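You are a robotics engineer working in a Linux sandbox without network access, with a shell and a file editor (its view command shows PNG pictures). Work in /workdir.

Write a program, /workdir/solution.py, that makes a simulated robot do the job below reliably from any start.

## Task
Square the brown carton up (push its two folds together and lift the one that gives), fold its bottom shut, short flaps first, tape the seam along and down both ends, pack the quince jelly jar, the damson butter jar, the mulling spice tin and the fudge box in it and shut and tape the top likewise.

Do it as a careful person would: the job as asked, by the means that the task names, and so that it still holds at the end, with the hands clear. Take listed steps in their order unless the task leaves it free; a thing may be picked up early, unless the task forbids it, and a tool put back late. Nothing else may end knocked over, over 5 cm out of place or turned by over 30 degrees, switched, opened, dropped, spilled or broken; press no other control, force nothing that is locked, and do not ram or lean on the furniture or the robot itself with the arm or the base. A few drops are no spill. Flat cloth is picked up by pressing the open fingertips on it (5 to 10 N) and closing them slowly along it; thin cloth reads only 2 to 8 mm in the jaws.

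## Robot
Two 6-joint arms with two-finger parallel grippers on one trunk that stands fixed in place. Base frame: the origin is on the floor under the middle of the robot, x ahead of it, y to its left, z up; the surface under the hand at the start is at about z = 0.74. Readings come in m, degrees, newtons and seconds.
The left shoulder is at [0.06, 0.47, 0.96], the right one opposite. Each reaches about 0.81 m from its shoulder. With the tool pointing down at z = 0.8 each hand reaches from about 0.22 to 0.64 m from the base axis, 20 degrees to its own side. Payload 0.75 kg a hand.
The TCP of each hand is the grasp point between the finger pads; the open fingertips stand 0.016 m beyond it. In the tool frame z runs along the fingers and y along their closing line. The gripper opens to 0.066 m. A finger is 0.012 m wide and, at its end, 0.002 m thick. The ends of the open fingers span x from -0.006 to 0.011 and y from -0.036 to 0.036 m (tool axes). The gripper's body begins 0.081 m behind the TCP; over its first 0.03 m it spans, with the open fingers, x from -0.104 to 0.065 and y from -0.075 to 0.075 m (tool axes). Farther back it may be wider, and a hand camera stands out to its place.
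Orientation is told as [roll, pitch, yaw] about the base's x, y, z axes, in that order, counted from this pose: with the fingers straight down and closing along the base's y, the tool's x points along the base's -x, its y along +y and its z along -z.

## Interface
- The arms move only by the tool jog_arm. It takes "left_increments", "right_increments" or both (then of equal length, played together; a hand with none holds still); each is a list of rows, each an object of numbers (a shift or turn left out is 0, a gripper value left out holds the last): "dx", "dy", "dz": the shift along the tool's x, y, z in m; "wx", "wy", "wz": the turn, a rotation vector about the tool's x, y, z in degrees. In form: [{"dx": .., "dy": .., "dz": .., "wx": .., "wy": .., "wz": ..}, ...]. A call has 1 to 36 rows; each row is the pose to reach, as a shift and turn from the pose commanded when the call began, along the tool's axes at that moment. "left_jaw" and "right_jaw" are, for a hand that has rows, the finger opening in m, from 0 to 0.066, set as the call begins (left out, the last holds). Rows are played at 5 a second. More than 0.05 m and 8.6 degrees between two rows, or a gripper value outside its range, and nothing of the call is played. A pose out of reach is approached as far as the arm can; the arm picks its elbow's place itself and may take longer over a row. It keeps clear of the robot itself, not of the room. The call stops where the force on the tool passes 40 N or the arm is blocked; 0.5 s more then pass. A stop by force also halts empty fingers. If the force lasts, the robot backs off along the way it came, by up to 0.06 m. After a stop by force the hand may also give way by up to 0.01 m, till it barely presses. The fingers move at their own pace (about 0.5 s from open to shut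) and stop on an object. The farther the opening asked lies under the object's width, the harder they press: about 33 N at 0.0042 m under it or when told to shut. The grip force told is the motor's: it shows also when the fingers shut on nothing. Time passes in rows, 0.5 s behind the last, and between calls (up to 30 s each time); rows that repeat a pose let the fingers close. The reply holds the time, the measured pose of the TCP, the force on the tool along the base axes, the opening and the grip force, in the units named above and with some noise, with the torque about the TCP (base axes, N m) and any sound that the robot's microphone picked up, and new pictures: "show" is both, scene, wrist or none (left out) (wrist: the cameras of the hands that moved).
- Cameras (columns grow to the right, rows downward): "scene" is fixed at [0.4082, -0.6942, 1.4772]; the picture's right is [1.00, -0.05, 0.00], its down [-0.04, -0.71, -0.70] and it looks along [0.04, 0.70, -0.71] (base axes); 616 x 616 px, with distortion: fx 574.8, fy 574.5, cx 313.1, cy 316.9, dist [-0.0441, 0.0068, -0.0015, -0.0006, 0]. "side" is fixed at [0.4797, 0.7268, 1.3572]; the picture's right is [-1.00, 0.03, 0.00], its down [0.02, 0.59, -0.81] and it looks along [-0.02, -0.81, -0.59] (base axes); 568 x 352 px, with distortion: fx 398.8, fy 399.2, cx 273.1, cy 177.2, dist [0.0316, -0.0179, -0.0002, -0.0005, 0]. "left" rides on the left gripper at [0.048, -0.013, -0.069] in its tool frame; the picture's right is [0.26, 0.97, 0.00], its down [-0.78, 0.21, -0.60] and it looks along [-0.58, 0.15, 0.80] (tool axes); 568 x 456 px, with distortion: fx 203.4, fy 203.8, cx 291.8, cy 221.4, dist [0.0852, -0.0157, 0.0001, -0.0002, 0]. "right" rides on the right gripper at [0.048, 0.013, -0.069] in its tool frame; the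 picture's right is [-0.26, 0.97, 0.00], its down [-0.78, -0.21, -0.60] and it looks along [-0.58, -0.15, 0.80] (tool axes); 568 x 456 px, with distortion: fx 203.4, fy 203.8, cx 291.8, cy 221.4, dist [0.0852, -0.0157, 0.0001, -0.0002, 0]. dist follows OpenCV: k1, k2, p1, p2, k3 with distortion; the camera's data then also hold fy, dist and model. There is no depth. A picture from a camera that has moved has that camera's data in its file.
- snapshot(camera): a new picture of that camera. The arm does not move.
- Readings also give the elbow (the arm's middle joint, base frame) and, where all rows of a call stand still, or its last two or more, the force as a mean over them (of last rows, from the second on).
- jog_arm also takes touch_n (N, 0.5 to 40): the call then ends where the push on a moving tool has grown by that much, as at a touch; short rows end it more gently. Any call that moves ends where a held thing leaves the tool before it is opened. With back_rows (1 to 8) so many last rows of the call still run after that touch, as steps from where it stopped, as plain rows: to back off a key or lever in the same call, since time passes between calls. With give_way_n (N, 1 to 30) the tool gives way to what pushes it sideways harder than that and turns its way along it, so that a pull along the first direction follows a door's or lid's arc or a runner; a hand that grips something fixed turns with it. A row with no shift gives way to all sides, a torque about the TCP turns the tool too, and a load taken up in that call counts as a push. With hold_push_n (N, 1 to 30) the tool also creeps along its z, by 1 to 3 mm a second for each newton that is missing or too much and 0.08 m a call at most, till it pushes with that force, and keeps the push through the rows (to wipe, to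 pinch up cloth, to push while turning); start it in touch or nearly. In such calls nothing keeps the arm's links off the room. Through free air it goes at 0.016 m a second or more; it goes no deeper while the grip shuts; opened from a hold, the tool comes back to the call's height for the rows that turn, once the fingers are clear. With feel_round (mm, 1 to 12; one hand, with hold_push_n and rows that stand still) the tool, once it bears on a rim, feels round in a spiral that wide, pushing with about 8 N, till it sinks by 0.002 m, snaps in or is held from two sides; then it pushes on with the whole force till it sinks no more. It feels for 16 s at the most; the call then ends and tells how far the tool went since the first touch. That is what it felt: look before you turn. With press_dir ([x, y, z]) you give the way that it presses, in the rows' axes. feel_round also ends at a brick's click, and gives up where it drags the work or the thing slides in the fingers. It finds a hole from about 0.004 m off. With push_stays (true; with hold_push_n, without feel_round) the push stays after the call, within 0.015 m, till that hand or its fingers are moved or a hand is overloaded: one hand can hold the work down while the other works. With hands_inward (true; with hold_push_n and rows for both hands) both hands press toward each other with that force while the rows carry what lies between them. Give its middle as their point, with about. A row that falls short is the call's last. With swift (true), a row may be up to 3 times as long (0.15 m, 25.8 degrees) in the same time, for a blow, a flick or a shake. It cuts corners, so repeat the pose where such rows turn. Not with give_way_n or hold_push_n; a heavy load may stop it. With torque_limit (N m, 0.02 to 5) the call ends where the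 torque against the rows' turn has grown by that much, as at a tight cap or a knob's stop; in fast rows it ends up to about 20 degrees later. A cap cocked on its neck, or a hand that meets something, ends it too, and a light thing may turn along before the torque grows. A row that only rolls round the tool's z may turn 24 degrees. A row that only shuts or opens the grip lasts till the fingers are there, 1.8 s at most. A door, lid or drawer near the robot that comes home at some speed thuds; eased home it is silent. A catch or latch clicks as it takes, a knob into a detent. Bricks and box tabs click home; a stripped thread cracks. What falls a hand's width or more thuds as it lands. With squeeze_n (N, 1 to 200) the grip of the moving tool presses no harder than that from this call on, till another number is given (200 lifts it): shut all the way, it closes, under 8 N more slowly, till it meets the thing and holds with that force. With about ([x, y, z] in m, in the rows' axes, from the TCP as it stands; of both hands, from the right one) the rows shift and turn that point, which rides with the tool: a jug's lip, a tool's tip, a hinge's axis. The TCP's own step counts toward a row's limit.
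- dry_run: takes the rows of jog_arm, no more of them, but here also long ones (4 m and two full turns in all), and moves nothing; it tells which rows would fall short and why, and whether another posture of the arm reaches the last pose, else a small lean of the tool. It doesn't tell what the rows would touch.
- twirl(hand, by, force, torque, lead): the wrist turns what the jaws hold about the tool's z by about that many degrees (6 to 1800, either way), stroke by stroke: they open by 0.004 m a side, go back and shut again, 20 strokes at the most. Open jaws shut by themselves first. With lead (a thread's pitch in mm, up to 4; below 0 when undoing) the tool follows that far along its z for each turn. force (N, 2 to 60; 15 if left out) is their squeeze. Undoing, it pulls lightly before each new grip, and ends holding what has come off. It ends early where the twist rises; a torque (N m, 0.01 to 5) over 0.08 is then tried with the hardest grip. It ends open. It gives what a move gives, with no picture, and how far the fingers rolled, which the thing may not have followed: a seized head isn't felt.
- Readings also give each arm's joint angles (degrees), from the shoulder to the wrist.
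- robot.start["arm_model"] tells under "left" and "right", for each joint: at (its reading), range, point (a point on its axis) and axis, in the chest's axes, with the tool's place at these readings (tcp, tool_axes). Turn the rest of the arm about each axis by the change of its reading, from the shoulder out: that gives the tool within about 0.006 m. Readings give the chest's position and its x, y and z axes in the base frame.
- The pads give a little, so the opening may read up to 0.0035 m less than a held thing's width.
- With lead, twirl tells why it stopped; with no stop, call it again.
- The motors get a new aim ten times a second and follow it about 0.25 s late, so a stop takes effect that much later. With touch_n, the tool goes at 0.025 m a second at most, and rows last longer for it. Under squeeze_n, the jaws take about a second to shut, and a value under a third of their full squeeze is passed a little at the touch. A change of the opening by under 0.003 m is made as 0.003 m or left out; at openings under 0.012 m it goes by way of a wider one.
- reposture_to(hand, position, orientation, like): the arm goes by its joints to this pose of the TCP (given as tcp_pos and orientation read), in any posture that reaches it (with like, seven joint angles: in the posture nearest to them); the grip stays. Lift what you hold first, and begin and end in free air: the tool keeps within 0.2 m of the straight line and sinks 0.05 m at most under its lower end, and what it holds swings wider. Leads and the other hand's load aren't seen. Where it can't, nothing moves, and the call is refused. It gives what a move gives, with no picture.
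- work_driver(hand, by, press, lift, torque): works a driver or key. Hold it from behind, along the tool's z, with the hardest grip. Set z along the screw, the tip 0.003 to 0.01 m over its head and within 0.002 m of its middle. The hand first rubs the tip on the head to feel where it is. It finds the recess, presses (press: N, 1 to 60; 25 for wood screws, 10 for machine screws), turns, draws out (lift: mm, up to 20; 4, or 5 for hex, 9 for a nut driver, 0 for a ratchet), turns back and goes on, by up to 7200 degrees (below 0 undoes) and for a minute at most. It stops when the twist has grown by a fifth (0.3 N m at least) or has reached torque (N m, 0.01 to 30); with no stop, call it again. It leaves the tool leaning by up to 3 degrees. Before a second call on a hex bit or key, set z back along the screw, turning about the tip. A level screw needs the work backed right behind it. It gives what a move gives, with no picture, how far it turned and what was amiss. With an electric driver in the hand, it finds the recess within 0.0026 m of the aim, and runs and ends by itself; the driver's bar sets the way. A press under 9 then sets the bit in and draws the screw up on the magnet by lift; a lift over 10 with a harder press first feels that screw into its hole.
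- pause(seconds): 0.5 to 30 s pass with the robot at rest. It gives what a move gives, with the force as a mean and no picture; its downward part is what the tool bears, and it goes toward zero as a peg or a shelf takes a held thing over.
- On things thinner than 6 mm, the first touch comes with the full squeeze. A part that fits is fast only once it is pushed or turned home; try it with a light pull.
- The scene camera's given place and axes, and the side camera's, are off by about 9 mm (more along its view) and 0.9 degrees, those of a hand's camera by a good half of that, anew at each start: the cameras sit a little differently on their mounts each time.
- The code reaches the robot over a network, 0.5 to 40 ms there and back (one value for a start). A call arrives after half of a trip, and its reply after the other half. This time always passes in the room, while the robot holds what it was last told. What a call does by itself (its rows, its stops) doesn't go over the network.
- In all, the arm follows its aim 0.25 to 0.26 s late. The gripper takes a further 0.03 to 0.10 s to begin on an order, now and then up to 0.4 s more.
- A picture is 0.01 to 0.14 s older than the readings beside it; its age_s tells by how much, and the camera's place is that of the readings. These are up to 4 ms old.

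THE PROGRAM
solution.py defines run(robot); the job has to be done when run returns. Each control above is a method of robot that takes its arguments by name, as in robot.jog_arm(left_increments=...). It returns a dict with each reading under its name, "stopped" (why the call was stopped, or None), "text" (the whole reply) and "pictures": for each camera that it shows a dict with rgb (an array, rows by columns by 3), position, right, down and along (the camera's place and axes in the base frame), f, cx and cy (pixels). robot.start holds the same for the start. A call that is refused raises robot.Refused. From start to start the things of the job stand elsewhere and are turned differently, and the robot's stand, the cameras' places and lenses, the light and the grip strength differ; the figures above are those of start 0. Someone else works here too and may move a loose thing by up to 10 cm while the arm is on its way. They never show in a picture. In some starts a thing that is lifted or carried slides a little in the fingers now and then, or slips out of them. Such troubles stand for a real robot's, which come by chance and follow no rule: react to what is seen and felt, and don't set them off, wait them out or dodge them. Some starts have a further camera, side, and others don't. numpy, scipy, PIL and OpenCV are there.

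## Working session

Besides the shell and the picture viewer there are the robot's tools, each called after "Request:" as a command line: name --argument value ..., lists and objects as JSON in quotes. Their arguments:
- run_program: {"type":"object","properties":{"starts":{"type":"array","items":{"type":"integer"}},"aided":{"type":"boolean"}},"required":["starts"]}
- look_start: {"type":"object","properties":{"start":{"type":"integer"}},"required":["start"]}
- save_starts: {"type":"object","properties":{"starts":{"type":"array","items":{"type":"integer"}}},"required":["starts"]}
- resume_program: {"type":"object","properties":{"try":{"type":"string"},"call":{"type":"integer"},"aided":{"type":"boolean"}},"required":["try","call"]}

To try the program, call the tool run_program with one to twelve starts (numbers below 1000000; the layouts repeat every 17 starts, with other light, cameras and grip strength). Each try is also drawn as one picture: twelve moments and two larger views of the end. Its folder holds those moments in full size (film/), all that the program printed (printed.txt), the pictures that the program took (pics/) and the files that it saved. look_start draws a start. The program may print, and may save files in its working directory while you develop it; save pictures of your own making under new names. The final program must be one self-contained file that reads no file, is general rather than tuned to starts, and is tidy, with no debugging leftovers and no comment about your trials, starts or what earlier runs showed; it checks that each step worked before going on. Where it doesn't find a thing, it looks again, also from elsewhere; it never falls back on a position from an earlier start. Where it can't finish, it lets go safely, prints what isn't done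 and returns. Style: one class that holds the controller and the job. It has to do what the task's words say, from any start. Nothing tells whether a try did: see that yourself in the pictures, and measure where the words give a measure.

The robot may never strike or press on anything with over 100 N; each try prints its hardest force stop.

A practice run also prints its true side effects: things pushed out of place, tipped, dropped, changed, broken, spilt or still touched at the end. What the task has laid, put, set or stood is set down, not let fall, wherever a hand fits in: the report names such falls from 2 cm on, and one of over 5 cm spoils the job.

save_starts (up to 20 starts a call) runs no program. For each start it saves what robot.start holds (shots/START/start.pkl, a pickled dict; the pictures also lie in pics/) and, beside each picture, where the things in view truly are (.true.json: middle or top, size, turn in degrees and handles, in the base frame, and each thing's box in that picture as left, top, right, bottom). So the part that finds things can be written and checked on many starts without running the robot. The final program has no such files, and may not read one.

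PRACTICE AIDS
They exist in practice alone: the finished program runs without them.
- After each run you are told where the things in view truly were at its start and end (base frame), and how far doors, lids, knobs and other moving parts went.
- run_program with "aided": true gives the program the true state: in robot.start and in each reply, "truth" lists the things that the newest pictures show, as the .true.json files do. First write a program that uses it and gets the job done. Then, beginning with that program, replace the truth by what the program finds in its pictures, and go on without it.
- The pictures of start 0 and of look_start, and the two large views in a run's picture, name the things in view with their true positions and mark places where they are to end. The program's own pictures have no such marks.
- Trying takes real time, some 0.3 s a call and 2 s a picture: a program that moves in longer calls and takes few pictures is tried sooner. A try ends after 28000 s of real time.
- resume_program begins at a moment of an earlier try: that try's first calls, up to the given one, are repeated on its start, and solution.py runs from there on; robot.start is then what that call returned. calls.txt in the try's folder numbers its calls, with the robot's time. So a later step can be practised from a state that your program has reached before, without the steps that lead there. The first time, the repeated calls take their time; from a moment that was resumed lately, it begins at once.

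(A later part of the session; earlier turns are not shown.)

View /tmp/m_ends.png

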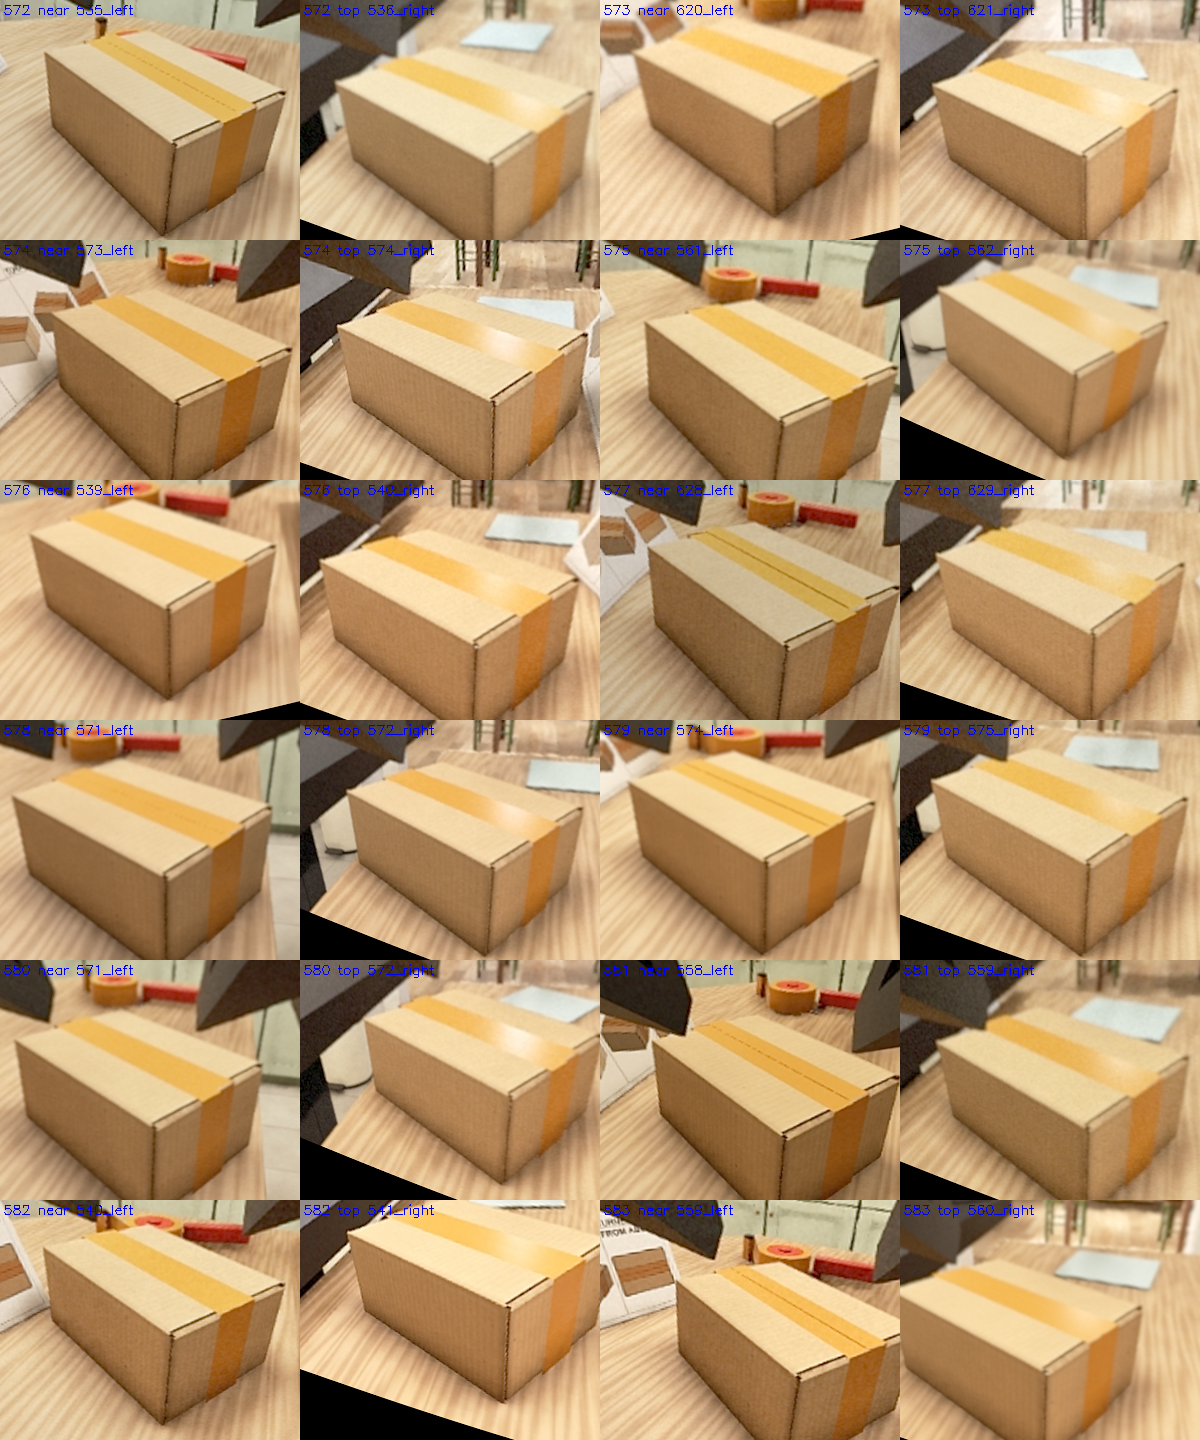

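View /tmp/m_in.png

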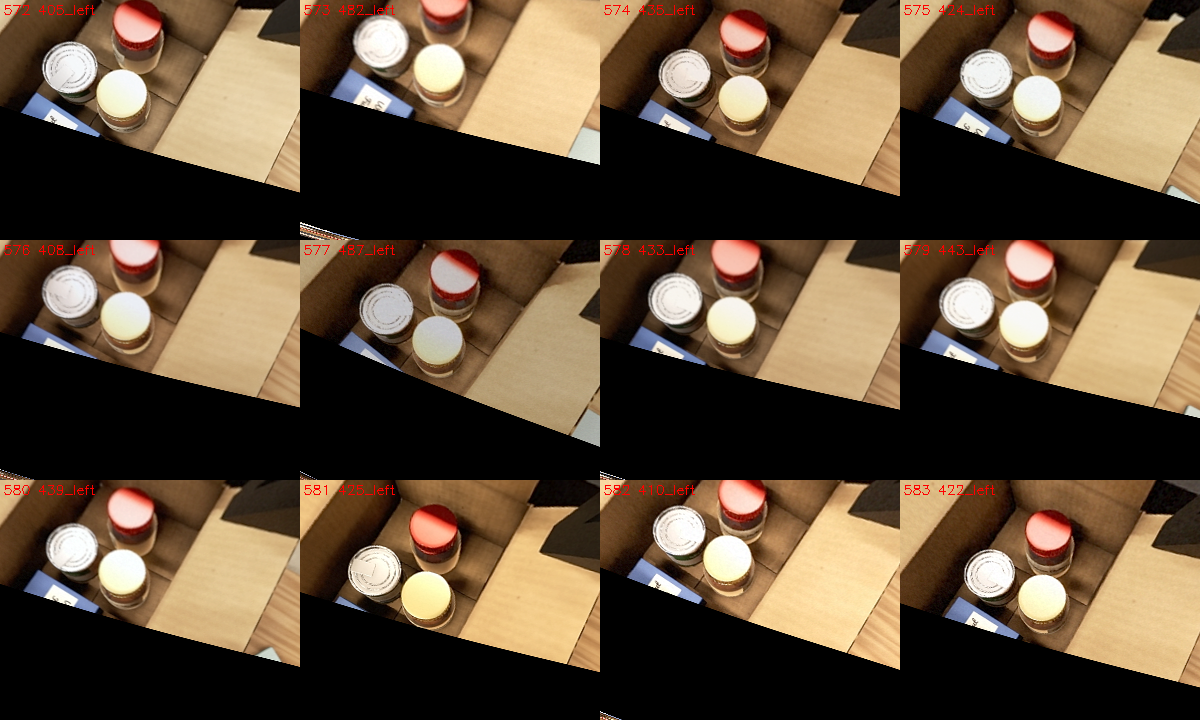

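Request:
run_program --starts '[584,585,586,587,588,589,590,591,592,593,594,595]'

```text
start 584: the program ran to its end; ended at 616 s after 553 calls; force stops 0; side effects: none; picture: runs/102_start584/film.png
truly, at the start (base frame, m): brown carton middle [0.37, -0.14, 0.742], turned -90.0 degrees; quince jelly jar middle [0.354, 0.187, 0.784], turned -173.0 degrees; brown carton inside top [0.325, -0.14, 0.818], turned -90.0 degrees; damson butter jar middle [0.264, 0.185, 0.784], turned -173.0 degrees; mulling spice tin middle [0.352, 0.287, 0.773], turned 173.0 degrees; fudge box middle [0.262, 0.285, 0.766], turned -176.0 degrees; brown carton left wall middle [0.37, -0.105, 0.748], turned to 2.0 degrees (shut 90.0, open 0.0); brown carton left bottom flap middle [0.285, -0.105, 0.748], turned to 0.0 degrees (shut 90.0, open 0.0); brown carton front bottom flap middle [0.281, -0.14, 0.742], turned to 0.0 degrees (shut 90.0, open 0.0); preserves board middle [0.308, 0.236, 0.744], turned -179.0 degrees; brown carton left top flap middle [0.455, -0.105, 0.748], turned to 0.0 degrees (shut 90.0, open 0.0); brown carton front top flap middle [0.459, -0.14, 0.742], turned to 0.0 degrees (shut 90.0, open 0.0); brown carton back wall middle [0.37, -0.29, 0.751], turned to 178.0 degrees (shut 90.0, open 0.0); brown carton back bottom flap middle [0.281, -0.29, 0.751], turned to 0.0 degrees (shut 90.0, open 0.0); brown carton back top flap middle [0.459, -0.29, 0.751], turned to 0.0 degrees (shut 90.0, open 0.0); carton leaflet middle [0.7, -0.109, 0.873], turned -77.0 degrees
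truly, at the end (base frame, m): brown carton middle [0.344, -0.215, 0.792], turned 146.0 degrees; brown carton right top flap middle [0.325, -0.108, 0.839], turned to 90.0 degrees (shut 90.0, open 0.0); red tape gun middle [0.477, -0.56, 0.769], turned -24.0 degrees; brown carton left top flap middle [0.445, -0.193, 0.839], turned to 90.0 degrees (shut 90.0, open 0.0); preserves board middle [0.308, 0.236, 0.744], turned -179.0 degrees; brown carton right wall middle [0.292, -0.088, 0.792], turned to 88.0 degrees (shut 90.0, open 0.0); brown carton left wall middle [0.477, -0.214, 0.792], turned to 88.0 degrees (shut 90.0, open 0.0); brown carton back top flap middle [0.404, -0.117, 0.843], turned to 90.3 degrees (shut 90.0, open 0.0); brown carton front top flap middle [0.365, -0.184, 0.843], turned to 90.3 degrees (shut 90.0, open 0.0); brown carton back wall middle [0.426, -0.086, 0.792], turned to 92.0 degrees (shut 90.0, open 0.0); carton leaflet middle [0.7, -0.109, 0.873], turned -77.0 degrees
truly, parts that move: brown carton left wall turns from 90 (shut) to 0 (open) degrees: 2 at the start, 2 to 135 on the way, 88 at the end; brown carton left bottom flap turns from 90 (shut) to 0 (open) degrees: 0 at the start, 0 to 105.8 on the way, 89.7 at the end; brown carton front bottom flap turns from 90 (shut) to 0 (open) degrees: 0 at the start, -4.9 to 90.3 on the way, 90 at the end; brown carton left top flap turns from 90 (shut) to 0 (open) degrees: 0 at the start, -2.3 to 101 on the way, 90 at the end; brown carton front top flap turns from 90 (shut) to 0 (open) degrees: 0 at the start, -113.5 to 90.3 on the way, 90.3 at the end; brown carton back wall turns from 90 (shut) to 0 (open) degrees: 178 at the start, 45 to 178 on the way, 92 at the end; brown carton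 back bottom flap turns from 90 (shut) to 0 (open) degrees: 0 at the start, -1.5 to 90.3 on the way, 90 at the end; brown carton back top flap turns from 90 (shut) to 0 (open) degrees: 0 at the start, -109 to 90.3 on the way, 90.3 at the end
Trying again, as the quince jar slipped out of the fingers
The carton is packed, shut and taped.

start 585: the program ran to its end; ended at 575 s after 510 calls; force stops 0; side effects: none; picture: runs/102_start585/film.png
truly, at the start (base frame, m): brown carton middle [0.47, -0.09, 0.742], turned -90.0 degrees; quince jelly jar middle [0.573, 0.348, 0.784], turned -101.0 degrees; brown carton inside top [0.425, -0.09, 0.818], turned -90.0 degrees; damson butter jar middle [0.547, 0.262, 0.784], turned -101.0 degrees; mulling spice tin middle [0.477, 0.376, 0.773], turned -115.0 degrees; fudge box middle [0.452, 0.29, 0.766], turned -104.0 degrees; brown carton left bottom flap middle [0.385, -0.055, 0.748], turned to 0.0 degrees (shut 90.0, open 0.0); brown carton front bottom flap middle [0.381, -0.09, 0.742], turned to 0.0 degrees (shut 90.0, open 0.0); brown carton back bottom flap middle [0.381, -0.24, 0.751], turned to 0.0 degrees (shut 90.0, open 0.0); brown carton left wall middle [0.47, -0.055, 0.748], turned to 2.0 degrees (shut 90.0, open 0.0); preserves board middle [0.512, 0.319, 0.744], turned -107.0 degrees; brown carton right bottom flap middle [0.385, -0.275, 0.744], turned to -0.0 degrees (shut 90.0, open 0.0); brown carton back wall middle [0.47, -0.24, 0.751], turned to 178.0 degrees (shut 90.0, open 0.0); brown carton left top flap middle [0.555, -0.055, 0.748], turned to 0.0 degrees (shut 90.0, open 0.0); brown carton right wall middle [0.47, -0.275, 0.744], turned to 2.0 degrees (shut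 90.0, open 0.0); brown carton front top flap middle [0.559, -0.09, 0.742], turned to 0.0 degrees (shut 90.0, open 0.0)
truly, at the end (base frame, m): brown carton middle [0.356, -0.182, 0.793], turned 147.0 degrees; red tape gun middle [0.513, -0.436, 0.769], turned -11.0 degrees; brown carton right top flap middle [0.337, -0.078, 0.839], turned to 90.0 degrees (shut 90.0, open 0.0); brown carton left top flap middle [0.46, -0.159, 0.839], turned to 90.0 degrees (shut 90.0, open 0.0); brown carton right wall middle [0.305, -0.057, 0.793], turned to 89.9 degrees (shut 90.0, open 0.0); brown carton left wall middle [0.492, -0.179, 0.793], turned to 89.9 degrees (shut 90.0, open 0.0); brown carton back top flap middle [0.42, -0.086, 0.843], turned to 90.3 degrees (shut 90.0, open 0.0); brown carton front top flap middle [0.377, -0.15, 0.843], turned to 89.7 degrees (shut 90.0, open 0.0); brown carton back wall middle [0.44, -0.054, 0.792], turned to 90.1 degrees (shut 90.0, open 0.0); preserves board middle [0.512, 0.319, 0.744], turned -107.0 degrees
truly, parts that move: brown carton left bottom flap turns from 90 (shut) to 0 (open) degrees: 0 at the start, 0 to 105.7 on the way, 89.7 at the end; brown carton front bottom flap turns from 90 (shut) to 0 (open) degrees: 0 at the start, -5.3 to 90.3 on the way, 89 at the end; brown carton back bottom flap turns from 90 (shut) to 0 (open) degrees: 0 at the start, -1.5 to 90.3 on the way, 89.9 at the end; brown carton left wall turns from 90 (shut) to 0 (open) degrees: 2 at the start, 2 to 135 on the way, 89.9 at the end; brown carton right bottom flap turns from 90 (shut) to 0 (open) degrees: -0 at the start, -0 to 106.3 on the way, 89.7 at the end; brown carton back wall turns from 90 (shut) to 0 (open) degrees: 178 at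 the start, 45 to 178 on the way, 90.1 at the end; brown carton left top flap turns from 90 (shut) to 0 (open) degrees: 0 at the start, -2.3 to 101.7 on the way, 90 at the end; brown carton right wall turns from 90 (shut) to 0 (open) degrees: 2 at the start, 2 to 135 on the way, 89.9 at the end
The carton is packed, shut and taped.

start 586: the program ran to its end; ended at 639 s after 541 calls; force stops 0; side effects: none; picture: runs/102_start586/film.png
truly, at the start (base frame, m): brown carton middle [0.42, -0.14, 0.742], turned -90.0 degrees; quince jelly jar middle [0.514, 0.244, 0.784], turned -85.0 degrees; brown carton inside top [0.375, -0.14, 0.818], turned -90.0 degrees; damson butter jar middle [0.512, 0.154, 0.784], turned -85.0 degrees; mulling spice tin middle [0.414, 0.246, 0.773], turned -99.0 degrees; fudge box middle [0.412, 0.156, 0.766], turned -88.0 degrees; brown carton left bottom flap middle [0.335, -0.105, 0.748], turned to 0.0 degrees (shut 90.0, open 0.0); brown carton front bottom flap middle [0.331, -0.14, 0.742], turned to 0.0 degrees (shut 90.0, open 0.0); brown carton left wall middle [0.42, -0.105, 0.748], turned to 2.0 degrees (shut 90.0, open 0.0); brown carton left top flap middle [0.505, -0.105, 0.748], turned to 0.0 degrees (shut 90.0, open 0.0); brown carton back bottom flap middle [0.331, -0.29, 0.751], turned to 0.0 degrees (shut 90.0, open 0.0); brown carton front top flap middle [0.509, -0.14, 0.742], turned to 0.0 degrees (shut 90.0, open 0.0); brown carton back wall middle [0.42, -0.29, 0.751], turned to 178.0 degrees (shut 90.0, open 0.0); brown carton right bottom flap middle [0.335, -0.325, 0.744], turned to -0.0 degrees (shut 90.0, open 0.0); preserves board middle [0.463, 0.2, 0.744], turned -91.0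 degrees; brown carton right wall middle [0.42, -0.325, 0.744], turned to 2.0 degrees (shut 90.0, open 0.0)
truly, at the end (base frame, m): brown carton middle [0.346, -0.211, 0.792], turned 146.0 degrees; brown carton right top flap middle [0.327, -0.106, 0.839], turned to 90.0 degrees (shut 90.0, open 0.0); brown carton left top flap middle [0.45, -0.188, 0.839], turned to 90.0 degrees (shut 90.0, open 0.0); brown carton right wall middle [0.296, -0.085, 0.792], turned to 89.6 degrees (shut 90.0, open 0.0); brown carton left wall middle [0.481, -0.209, 0.792], turned to 89.6 degrees (shut 90.0, open 0.0); red tape gun middle [0.511, -0.579, 0.769], turned -6.0 degrees; brown carton back top flap middle [0.41, -0.115, 0.843], turned to 90.3 degrees (shut 90.0, open 0.0); brown carton front top flap middle [0.367, -0.18, 0.843], turned to 90.3 degrees (shut 90.0, open 0.0); preserves board middle [0.463, 0.2, 0.744], turned -91.0 degrees; brown carton back wall middle [0.431, -0.083, 0.792], turned to 90.4 degrees (shut 90.0, open 0.0); carton leaflet middle [0.764, -0.188, 0.873], turned -90.0 degrees
truly, parts that move: brown carton left bottom flap turns from 90 (shut) to 0 (open) degrees: 0 at the start, 0 to 103.9 on the way, 89.7 at the end; brown carton front bottom flap turns from 90 (shut) to 0 (open) degrees: 0 at the start, -5.2 to 90.3 on the way, 90 at the end; brown carton left wall turns from 90 (shut) to 0 (open) degrees: 2 at the start, 2 to 135 on the way, 89.6 at the end; brown carton left top flap turns from 90 (shut) to 0 (open) degrees: 0 at the start, -2.2 to 100.8 on the way, 90 at the end; brown carton back bottom flap turns from 90 (shut) to 0 (open) degrees: 0 at the start, -1.5 to 90.3 on the way, 90 at the end; brown carton front top flap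 turns from 90 (shut) to 0 (open) degrees: 0 at the start, -110.4 to 90.3 on the way, 90.3 at the end; brown carton back wall turns from 90 (shut) to 0 (open) degrees: 178 at the start, 45 to 178 on the way, 90.4 at the end; brown carton right bottom flap turns from 90 (shut) to 0 (open) degrees: -0 at the start, -0 to 108 on the way, 89.7 at the end
The carton is packed, shut and taped.

start 587: the program ran to its end; ended at 683 s after 586 calls; force stops 0; side effects: none; picture: runs/102_start587/film.png
truly, at the start (base frame, m): brown carton middle [0.37, -0.19, 0.742], turned -90.0 degrees; quince jelly jar middle [0.327, 0.146, 0.784], turned 99.0 degrees; brown carton inside top [0.325, -0.19, 0.818], turned -90.0 degrees; damson butter jar middle [0.322, 0.236, 0.784], turned 99.0 degrees; mulling spice tin middle [0.427, 0.152, 0.773], turned 85.0 degrees; fudge box middle [0.422, 0.242, 0.766], turned 96.0 degrees; brown carton left wall middle [0.37, -0.155, 0.748], turned to 2.0 degrees (shut 90.0, open 0.0); brown carton left top flap middle [0.455, -0.155, 0.748], turned to 0.0 degrees (shut 90.0, open 0.0); brown carton front top flap middle [0.459, -0.19, 0.742], turned to 0.0 degrees (shut 90.0, open 0.0); brown carton left bottom flap middle [0.285, -0.155, 0.748], turned to 0.0 degrees (shut 90.0, open 0.0); brown carton front bottom flap middle [0.281, -0.19, 0.742], turned to 0.0 degrees (shut 90.0, open 0.0); brown carton back wall middle [0.37, -0.34, 0.751], turned to 178.0 degrees (shut 90.0, open 0.0); brown carton back top flap middle [0.459, -0.34, 0.751], turned to 0.0 degrees (shut 90.0, open 0.0); brown carton back bottom flap middle [0.281, -0.34, 0.751], turned to 0.0 degrees (shut 90.0, open 0.0); brown carton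 right wall middle [0.37, -0.375, 0.744], turned to 2.0 degrees (shut 90.0, open 0.0); brown carton right top flap middle [0.455, -0.375, 0.744], turned to -0.0 degrees (shut 90.0, open 0.0)
truly, at the end (base frame, m): brown carton middle [0.35, -0.209, 0.792], turned 145.0 degrees; preserves board middle [0.375, 0.194, 0.744], turned 93.0 degrees; brown carton left top flap middle [0.452, -0.188, 0.839], turned to 90.0 degrees (shut 90.0, open 0.0); brown carton right top flap middle [0.332, -0.102, 0.839], turned to 90.0 degrees (shut 90.0, open 0.0); brown carton right wall middle [0.3, -0.081, 0.792], turned to 88.0 degrees (shut 90.0, open 0.0); brown carton left wall middle [0.484, -0.209, 0.792], turned to 88.0 degrees (shut 90.0, open 0.0); brown carton front top flap middle [0.372, -0.178, 0.843], turned to 90.3 degrees (shut 90.0, open 0.0); brown carton back top flap middle [0.412, -0.112, 0.843], turned to 90.3 degrees (shut 90.0, open 0.0); brown carton back wall middle [0.434, -0.08, 0.792], turned to 92.0 degrees (shut 90.0, open 0.0); red tape gun middle [0.423, -0.624, 0.769], turned 16.0 degrees; carton leaflet middle [0.71, -0.264, 0.873], turned -80.0 degrees
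truly, parts that move: brown carton left wall turns from 90 (shut) to 0 (open) degrees: 2 at the start, 2 to 135 on the way, 88 at the end; brown carton left top flap turns from 90 (shut) to 0 (open) degrees: 0 at the start, -2.1 to 102.3 on the way, 90 at the end; brown carton front top flap turns from 90 (shut) to 0 (open) degrees: 0 at the start, -111.5 to 90.3 on the way, 90.3 at the end; brown carton left bottom flap turns from 90 (shut) to 0 (open) degrees: 0 at the start, 0 to 108.2 on the way, 89.7 at the end; brown carton front bottom flap turns from 90 (shut) to 0 (open) degrees: 0 at the start, -5.2 to 90.3 on the way, 90 at the end; brown carton back wall turns from 90 (shut) to 0 (open) degrees: 178 at the start, 45 to 178 on the way, 92 at the end; brown carton back top flap turns from 90 (shut) to 0 (open) degrees: 0 at the start, -110.8 to 90.3 on the way, 90.3 at the end; brown carton back bottom flap turns from 90 (shut) to 0 (open) degrees: 0 at the start, -22 to 90.3 on the way, 90 at the end
Trying again, as the left arm was blocked
The carton is packed, shut and taped.

start 588: the program ran to its end; ended at 738 s after 645 calls; force stops 0; side effects: none; picture: runs/102_start588/film.png
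truly, at the start (base frame, m): brown carton middle [0.37, -0.24, 0.742], turned -90.0 degrees; quince jelly jar middle [0.421, 0.183, 0.784], turned -115.0 degrees; brown carton inside top [0.325, -0.24, 0.818], turned -90.0 degrees; damson butter jar middle [0.375, 0.106, 0.784], turned -115.0 degrees; mulling spice tin middle [0.335, 0.234, 0.773], turned -129.0 degrees; fudge box middle [0.289, 0.157, 0.766], turned -118.0 degrees; brown carton left wall middle [0.37, -0.205, 0.748], turned to 2.0 degrees (shut 90.0, open 0.0); preserves board middle [0.355, 0.17, 0.744], turned -121.0 degrees; brown carton left bottom flap middle [0.285, -0.205, 0.748], turned to 0.0 degrees (shut 90.0, open 0.0); brown carton front bottom flap middle [0.281, -0.24, 0.742], turned to 0.0 degrees (shut 90.0, open 0.0); brown carton left top flap middle [0.455, -0.205, 0.748], turned to 0.0 degrees (shut 90.0, open 0.0); brown carton front top flap middle [0.459, -0.24, 0.742], turned to 0.0 degrees (shut 90.0, open 0.0); brown carton back wall middle [0.37, -0.39, 0.751], turned to 178.0 degrees (shut 90.0, open 0.0); brown carton back bottom flap middle [0.281, -0.39, 0.751], turned to 0.0 degrees (shut 90.0, open 0.0); brown carton back top flap middle [0.459, -0.39, 0.751], turned to 0.0 degrees (shut 90.0, open 0.0); brown carton right wall middle [0.37, -0.425, 0.744], turned to 2.0 degrees (shut 90.0, open 0.0)
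truly, at the end (base frame, m): brown carton middle [0.343, -0.231, 0.792], turned 147.0 degrees; preserves board middle [0.355, 0.17, 0.744], turned -121.0 degrees; brown carton right top flap middle [0.323, -0.126, 0.839], turned to 90.0 degrees (shut 90.0, open 0.0); brown carton left top flap middle [0.446, -0.207, 0.839], turned to 90.0 degrees (shut 90.0, open 0.0); brown carton right wall middle [0.291, -0.105, 0.792], turned to 89.8 degrees (shut 90.0, open 0.0); brown carton left wall middle [0.478, -0.227, 0.792], turned to 89.8 degrees (shut 90.0, open 0.0); brown carton back top flap middle [0.405, -0.134, 0.843], turned to 90.3 degrees (shut 90.0, open 0.0); brown carton front top flap middle [0.364, -0.199, 0.843], turned to 90.0 degrees (shut 90.0, open 0.0); brown carton back wall middle [0.426, -0.102, 0.792], turned to 90.2 degrees (shut 90.0, open 0.0); red tape gun middle [0.438, -0.665, 0.769], turned -15.0 degrees; carton leaflet middle [0.713, -0.296, 0.873], turned -81.0 degrees; brown carton front bottom flap middle [0.364, -0.199, 0.742], turned to 90.0 degrees (shut 90.0, open 0.0)
truly, parts that move: brown carton left wall turns from 90 (shut) to 0 (open) degrees: 2 at the start, 2 to 135 on the way, 89.8 at the end; brown carton left bottom flap turns from 90 (shut) to 0 (open) degrees: 0 at the start, 0 to 105.7 on the way, 89.7 at the end; brown carton front bottom flap turns from 90 (shut) to 0 (open) degrees: 0 at the start, -5.9 to 90.3 on the way, 90 at the end; brown carton left top flap turns from 90 (shut) to 0 (open) degrees: 0 at the start, -1.4 to 102.2 on the way, 90 at the end; brown carton front top flap turns from 90 (shut) to 0 (open) degrees: 0 at the start, -108.1 to 90.3 on the way, 90 at the end; brown carton back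 wall turns from 90 (shut) to 0 (open) degrees: 178 at the start, 45 to 178 on the way, 90.2 at the end; brown carton back bottom flap turns from 90 (shut) to 0 (open) degrees: 0 at the start, -1.5 to 90.3 on the way, 90 at the end; brown carton back top flap turns from 90 (shut) to 0 (open) degrees: 0 at the start, -108.6 to 90.3 on the way, 90.3 at the end
Trying again, as the fudge box slipped out of the fingers
Trying again, as the fudge box slipped out of the fingers
The carton is packed, shut and taped.

start 589: the program ran to its end; ended at 573 s after 504 calls; force stops 0; side effects: none; picture: runs/102_start589/film.png
truly, at the start (base frame, m): brown carton middle [0.42, -0.04, 0.742], turned -90.0 degrees; quince jelly jar middle [0.421, 0.304, 0.784], turned 176.0 degrees; brown carton inside top [0.375, -0.04, 0.818], turned -90.0 degrees; damson butter jar middle [0.333, 0.32, 0.784], turned 176.0 degrees; mulling spice tin middle [0.439, 0.402, 0.773], turned 162.0 degrees; fudge box middle [0.351, 0.418, 0.766], turned 173.0 degrees; preserves board middle [0.386, 0.361, 0.744], turned 170.0 degrees; brown carton left bottom flap middle [0.335, -0.005, 0.748], turned to 0.0 degrees (shut 90.0, open 0.0); brown carton front bottom flap middle [0.331, -0.04, 0.742], turned to 0.0 degrees (shut 90.0, open 0.0); brown carton back bottom flap middle [0.331, -0.19, 0.751], turned to 0.0 degrees (shut 90.0, open 0.0); brown carton left wall middle [0.42, -0.005, 0.748], turned to 2.0 degrees (shut 90.0, open 0.0); brown carton back wall middle [0.42, -0.19, 0.751], turned to 178.0 degrees (shut 90.0, open 0.0); brown carton right bottom flap middle [0.335, -0.225, 0.744], turned to -0.0 degrees (shut 90.0, open 0.0); brown carton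 left top flap middle [0.505, -0.005, 0.748], turned to 0.0 degrees (shut 90.0, open 0.0); brown carton right wall middle [0.42, -0.225, 0.744], turned to 2.0 degrees (shut 90.0, open 0.0); brown carton front top flap middle [0.509, -0.04, 0.742], turned to 0.0 degrees (shut 90.0, open 0.0)
truly, at the end (base frame, m): brown carton middle [0.349, -0.22, 0.792], turned 149.0 degrees; red tape gun middle [0.46, -0.386, 0.769], turned -6.0 degrees; brown carton right top flap middle [0.325, -0.116, 0.839], turned to 90.0 degrees (shut 90.0, open 0.0); brown carton left top flap middle [0.451, -0.193, 0.839], turned to 90.0 degrees (shut 90.0, open 0.0); brown carton right wall middle [0.293, -0.096, 0.792], turned to 89.7 degrees (shut 90.0, open 0.0); brown carton left wall middle [0.484, -0.212, 0.792], turned to 89.7 degrees (shut 90.0, open 0.0); brown carton back top flap middle [0.408, -0.121, 0.843], turned to 90.3 degrees (shut 90.0, open 0.0); brown carton front top flap middle [0.369, -0.187, 0.843], turned to 89.5 degrees (shut 90.0, open 0.0); brown carton back wall middle [0.428, -0.088, 0.792], turned to 90.3 degrees (shut 90.0, open 0.0); preserves board middle [0.386, 0.361, 0.744], turned 170.0 degrees
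truly, parts that move: brown carton left bottom flap turns from 90 (shut) to 0 (open) degrees: 0 at the start, 0 to 105.3 on the way, 89.7 at the end; brown carton front bottom flap turns from 90 (shut) to 0 (open) degrees: 0 at the start, -5 to 90.3 on the way, 89.7 at the end; brown carton back bottom flap turns from 90 (shut) to 0 (open) degrees: 0 at the start, -1.5 to 90.3 on the way, 89.9 at the end; brown carton left wall turns from 90 (shut) to 0 (open) degrees: 2 at the start, 2 to 135 on the way, 89.7 at the end; brown carton back wall turns from 90 (shut) to 0 (open) degrees: 178 at the start, 45 to 178 on the way, 90.3 at the end; brown carton right bottom flap turns from 90 (shut) to 0 (open) degrees: -0 at the start, -0 to 108.3 on the way, 89.7 at the end; brown carton left top flap turns from 90 (shut) to 0 (open) degrees: 0 at the start, -1.9 to 103.1 on the way, 90 at the end; brown carton right wall turns from 90 (shut) to 0 (open) degrees: 2 at the start, 2 to 135 on the way, 89.7 at the end
The carton is packed, shut and taped.

start 590: the program ran to its end; ended at 678 s after 568 calls; force stops 0; side effects: none; picture: runs/102_start590/film.png
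truly, at the start (base frame, m): brown carton middle [0.37, -0.19, 0.742], turned -90.0 degrees; quince jelly jar middle [0.354, 0.142, 0.784], turned 107.0 degrees; brown carton inside top [0.325, -0.19, 0.818], turned -90.0 degrees; damson butter jar middle [0.336, 0.231, 0.784], turned 107.0 degrees; mulling spice tin middle [0.452, 0.161, 0.773], turned 93.0 degrees; fudge box middle [0.434, 0.25, 0.766], turned 104.0 degrees; brown carton left wall middle [0.37, -0.155, 0.748], turned to 2.0 degrees (shut 90.0, open 0.0); brown carton left bottom flap middle [0.285, -0.155, 0.748], turned to 0.0 degrees (shut 90.0, open 0.0); brown carton front bottom flap middle [0.281, -0.19, 0.742], turned to 0.0 degrees (shut 90.0, open 0.0); brown carton left top flap middle [0.455, -0.155, 0.748], turned to 0.0 degrees (shut 90.0, open 0.0); brown carton front top flap middle [0.459, -0.19, 0.742], turned to 0.0 degrees (shut 90.0, open 0.0); preserves board middle [0.394, 0.196, 0.744], turned 101.0 degrees; brown carton back wall middle [0.37, -0.34, 0.751], turned to 178.0 degrees (shut 90.0, open 0.0); brown carton back bottom flap middle [0.281, -0.34, 0.751], turned to 0.0 degrees (shut 90.0, open 0.0); brown carton back top flap middle [0.459, -0.34, 0.751], turned to 0.0 degrees (shut 90.0, open 0.0); brown carton right wall middle [0.37, -0.375, 0.744], turned to 2.0 degrees (shut 90.0, open 0.0)
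truly, at the end (base frame, m): brown carton middle [0.35, -0.218, 0.792], turned 148.0 degrees; brown carton left top flap middle [0.452, -0.191, 0.839], turned to 90.0 degrees (shut 90.0, open 0.0); brown carton right top flap middle [0.327, -0.113, 0.839], turned to 90.0 degrees (shut 90.0, open 0.0); preserves board middle [0.394, 0.196, 0.744], turned 101.0 degrees; brown carton left wall middle [0.485, -0.21, 0.792], turned to 88.8 degrees (shut 90.0, open 0.0); brown carton right wall middle [0.294, -0.093, 0.792], turned to 88.8 degrees (shut 90.0, open 0.0); brown carton front top flap middle [0.37, -0.186, 0.843], turned to 90.1 degrees (shut 90.0, open 0.0); brown carton back top flap middle [0.408, -0.118, 0.843], turned to 90.3 degrees (shut 90.0, open 0.0); red tape gun middle [0.421, -0.608, 0.769], turned -10.0 degrees; brown carton back wall middle [0.428, -0.086, 0.792], turned to 91.2 degrees (shut 90.0, open 0.0); carton leaflet middle [0.695, -0.234, 0.873], turned -98.0 degrees
truly, parts that move: brown carton left wall turns from 90 (shut) to 0 (open) degrees: 2 at the start, 2 to 135 on the way, 88.8 at the end; brown carton left bottom flap turns from 90 (shut) to 0 (open) degrees: 0 at the start, 0 to 90 on the way, 89.7 at the end; brown carton front bottom flap turns from 90 (shut) to 0 (open) degrees: 0 at the start, -6.5 to 90.3 on the way, 90 at the end; brown carton left top flap turns from 90 (shut) to 0 (open) degrees: 0 at the start, -1.9 to 101.8 on the way, 90 at the end; brown carton front top flap turns from 90 (shut) to 0 (open) degrees: 0 at the start, -112 to 90.3 on the way, 90.1 at the end; brown carton back wall turns from 90 (shut) to 0 (open) degrees: 178 at the start, 45 to 178 on the way, 91.2 at the end; brown carton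 back bottom flap turns from 90 (shut) to 0 (open) degrees: 0 at the start, -4.5 to 90.3 on the way, 89.9 at the end; brown carton back top flap turns from 90 (shut) to 0 (open) degrees: 0 at the start, -105.9 to 90.3 on the way, 90.3 at the end
Trying again, as the fudge box slipped out of the fingers
The carton is packed, shut and taped.

start 591: the program ran to its end; ended at 685 s after 575 calls; force stops 0; side effects: none; picture: runs/102_start591/film.png
truly, at the start (base frame, m): brown carton middle [0.37, -0.24, 0.742], turned -90.0 degrees; quince jelly jar middle [0.508, 0.187, 0.784], turned -89.0 degrees; brown carton inside top [0.325, -0.24, 0.818], turned -90.0 degrees; damson butter jar middle [0.5, 0.097, 0.784], turned -89.0 degrees; mulling spice tin middle [0.409, 0.196, 0.773], turned -103.0 degrees; fudge box middle [0.401, 0.106, 0.766], turned -92.0 degrees; preserves board middle [0.454, 0.146, 0.744], turned -95.0 degrees; brown carton left bottom flap middle [0.285, -0.205, 0.748], turned to 0.0 degrees (shut 90.0, open 0.0); brown carton left wall middle [0.37, -0.205, 0.748], turned to 2.0 degrees (shut 90.0, open 0.0); brown carton front bottom flap middle [0.281, -0.24, 0.742], turned to 0.0 degrees (shut 90.0, open 0.0); brown carton left top flap middle [0.455, -0.205, 0.748], turned to 0.0 degrees (shut 90.0, open 0.0); brown carton front top flap middle [0.459, -0.24, 0.742], turned to 0.0 degrees (shut 90.0, open 0.0); brown carton back bottom flap middle [0.281, -0.39, 0.751], turned to 0.0 degrees (shut 90.0, open 0.0); brown carton back wall middle [0.37, -0.39, 0.751], turned to 178.0 degrees (shut 90.0, open 0.0); carton leaflet middle [0.636, -0.181, 0.873], turned -89.0 degrees; brown carton right bottom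 flap middle [0.285, -0.425, 0.744], turned to -0.0 degrees (shut 90.0, open 0.0)
truly, at the end (base frame, m): brown carton middle [0.347, -0.211, 0.792], turned 147.0 degrees; brown carton left top flap middle [0.45, -0.186, 0.839], turned to 90.0 degrees (shut 90.0, open 0.0); brown carton right top flap middle [0.326, -0.107, 0.839], turned to 90.0 degrees (shut 90.0, open 0.0); brown carton left wall middle [0.482, -0.207, 0.792], turned to 89.9 degrees (shut 90.0, open 0.0); brown carton right wall middle [0.294, -0.086, 0.792], turned to 89.9 degrees (shut 90.0, open 0.0); preserves board middle [0.454, 0.146, 0.744], turned -95.0 degrees; brown carton back top flap middle [0.409, -0.114, 0.843], turned to 90.3 degrees (shut 90.0, open 0.0); brown carton front top flap middle [0.367, -0.179, 0.843], turned to 90.1 degrees (shut 90.0, open 0.0); brown carton back wall middle [0.43, -0.082, 0.792], turned to 90.1 degrees (shut 90.0, open 0.0); carton leaflet middle [0.636, -0.181, 0.873], turned -89.0 degrees; red tape gun middle [0.451, -0.672, 0.769], turned -11.0 degrees; brown carton front bottom flap middle [0.367, -0.179, 0.742], turned to 90.0 degrees (shut 90.0, open 0.0)
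truly, parts that move: brown carton left bottom flap turns from 90 (shut) to 0 (open) degrees: 0 at the start, 0 to 106 on the way, 89.7 at the end; brown carton left wall turns from 90 (shut) to 0 (open) degrees: 2 at the start, 2 to 135 on the way, 89.9 at the end; brown carton front bottom flap turns from 90 (shut) to 0 (open) degrees: 0 at the start, -5.9 to 90.3 on the way, 90 at the end; brown carton left top flap turns from 90 (shut) to 0 (open) degrees: 0 at the start, -2.4 to 101.2 on the way, 90 at the end; brown carton front top flap turns from 90 (shut) to 0 (open) degrees: 0 at the start, -110.4 to 90.3 on the way, 90.1 at the end; brown carton back bottom flap turns from 90 (shut) to 0 (open) degrees: 0 at the start, -1.5 to 90.3 on the way, 90 at the end; brown carton back wall turns from 90 (shut) to 0 (open) degrees: 178 at the start, 45 to 178 on the way, 90.1 at the end; brown carton right bottom flap turns from 90 (shut) to 0 (open) degrees: -0 at the start, -0 to 110.4 on the way, 89.7 at the end
Trying again, as the tape ran off the seam
The carton is packed, shut and taped.

start 592: the program ran to its end; ended at 633 s after 518 calls; force stops 0; side effects: none; picture: runs/102_start592/film.png
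truly, at the start (base frame, m): brown carton middle [0.47, -0.14, 0.742], turned -90.0 degrees; quince jelly jar middle [0.399, 0.205, 0.784], turned 94.0 degrees; brown carton inside top [0.425, -0.14, 0.818], turned -90.0 degrees; damson butter jar middle [0.402, 0.295, 0.784], turned 94.0 degrees; mulling spice tin middle [0.499, 0.202, 0.773], turned 80.0 degrees; fudge box middle [0.502, 0.292, 0.766], turned 91.0 degrees; preserves board middle [0.45, 0.249, 0.744], turned 88.0 degrees; brown carton left bottom flap middle [0.385, -0.105, 0.748], turned to 0.0 degrees (shut 90.0, open 0.0); brown carton front bottom flap middle [0.381, -0.14, 0.742], turned to 0.0 degrees (shut 90.0, open 0.0); brown carton left wall middle [0.47, -0.105, 0.748], turned to 2.0 degrees (shut 90.0, open 0.0); brown carton back bottom flap middle [0.381, -0.29, 0.751], turned to 0.0 degrees (shut 90.0, open 0.0); brown carton right bottom flap middle [0.385, -0.325, 0.744], turned to -0.0 degrees (shut 90.0, open 0.0); brown carton back wall middle [0.47, -0.29, 0.751], turned to 178.0 degrees (shut 90.0, open 0.0); brown carton left top flap middle [0.555, -0.105, 0.748], turned to 0.0 degrees (shut 90.0, open 0.0); brown carton front top flap middle [0.559, -0.14, 0.742], turned to 0.0 degrees (shut 90.0, open 0.0); brown carton right wall middle [0.47, -0.325, 0.744], turned to 2.0 degrees (shut 90.0, open 0.0)
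truly, at the end (base frame, m): brown carton middle [0.354, -0.188, 0.792], turned 147.0 degrees; brown carton left top flap middle [0.456, -0.164, 0.839], turned to 90.0 degrees (shut 90.0, open 0.0); brown carton right top flap middle [0.334, -0.082, 0.839], turned to 90.0 degrees (shut 90.0, open 0.0); brown carton left wall middle [0.489, -0.184, 0.792], turned to 88.8 degrees (shut 90.0, open 0.0); brown carton right wall middle [0.302, -0.061, 0.792], turned to 88.8 degrees (shut 90.0, open 0.0); brown carton back top flap middle [0.415, -0.09, 0.843], turned to 90.3 degrees (shut 90.0, open 0.0); brown carton front top flap middle [0.375, -0.156, 0.843], turned to 89.4 degrees (shut 90.0, open 0.0); preserves board middle [0.451, 0.249, 0.744], turned 88.0 degrees; red tape gun middle [0.545, -0.565, 0.769], turned 9.0 degrees; brown carton back wall middle [0.436, -0.058, 0.792], turned to 91.2 degrees (shut 90.0, open 0.0)
truly, parts that move: brown carton left bottom flap turns from 90 (shut) to 0 (open) degrees: 0 at the start, 0 to 105.6 on the way, 89.7 at the end; brown carton front bottom flap turns from 90 (shut) to 0 (open) degrees: 0 at the start, -4.4 to 90.3 on the way, 90 at the end; brown carton left wall turns from 90 (shut) to 0 (open) degrees: 2 at the start, 2 to 135 on the way, 88.8 at the end; brown carton back bottom flap turns from 90 (shut) to 0 (open) degrees: 0 at the start, -1 to 90.3 on the way, 89.9 at the end; brown carton right bottom flap turns from 90 (shut) to 0 (open) degrees: -0 at the start, -0 to 107.1 on the way, 89.7 at the end; brown carton back wall turns from 90 (shut) to 0 (open) degrees: 178 at the start, 45 to 178 on the way, 91.2 at the end; brown carton left top flap turns from 90 (shut) to 0 (open) degrees: 0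 at the start, -1.9 to 101.7 on the way, 90 at the end; brown carton front top flap turns from 90 (shut) to 0 (open) degrees: 0 at the start, -113.8 to 90.3 on the way, 89.4 at the end
The carton is packed, shut and taped.

start 593: the program ran to its end; ended at 581 s after 511 calls; force stops 0; side effects: none; picture: runs/102_start593/film.png
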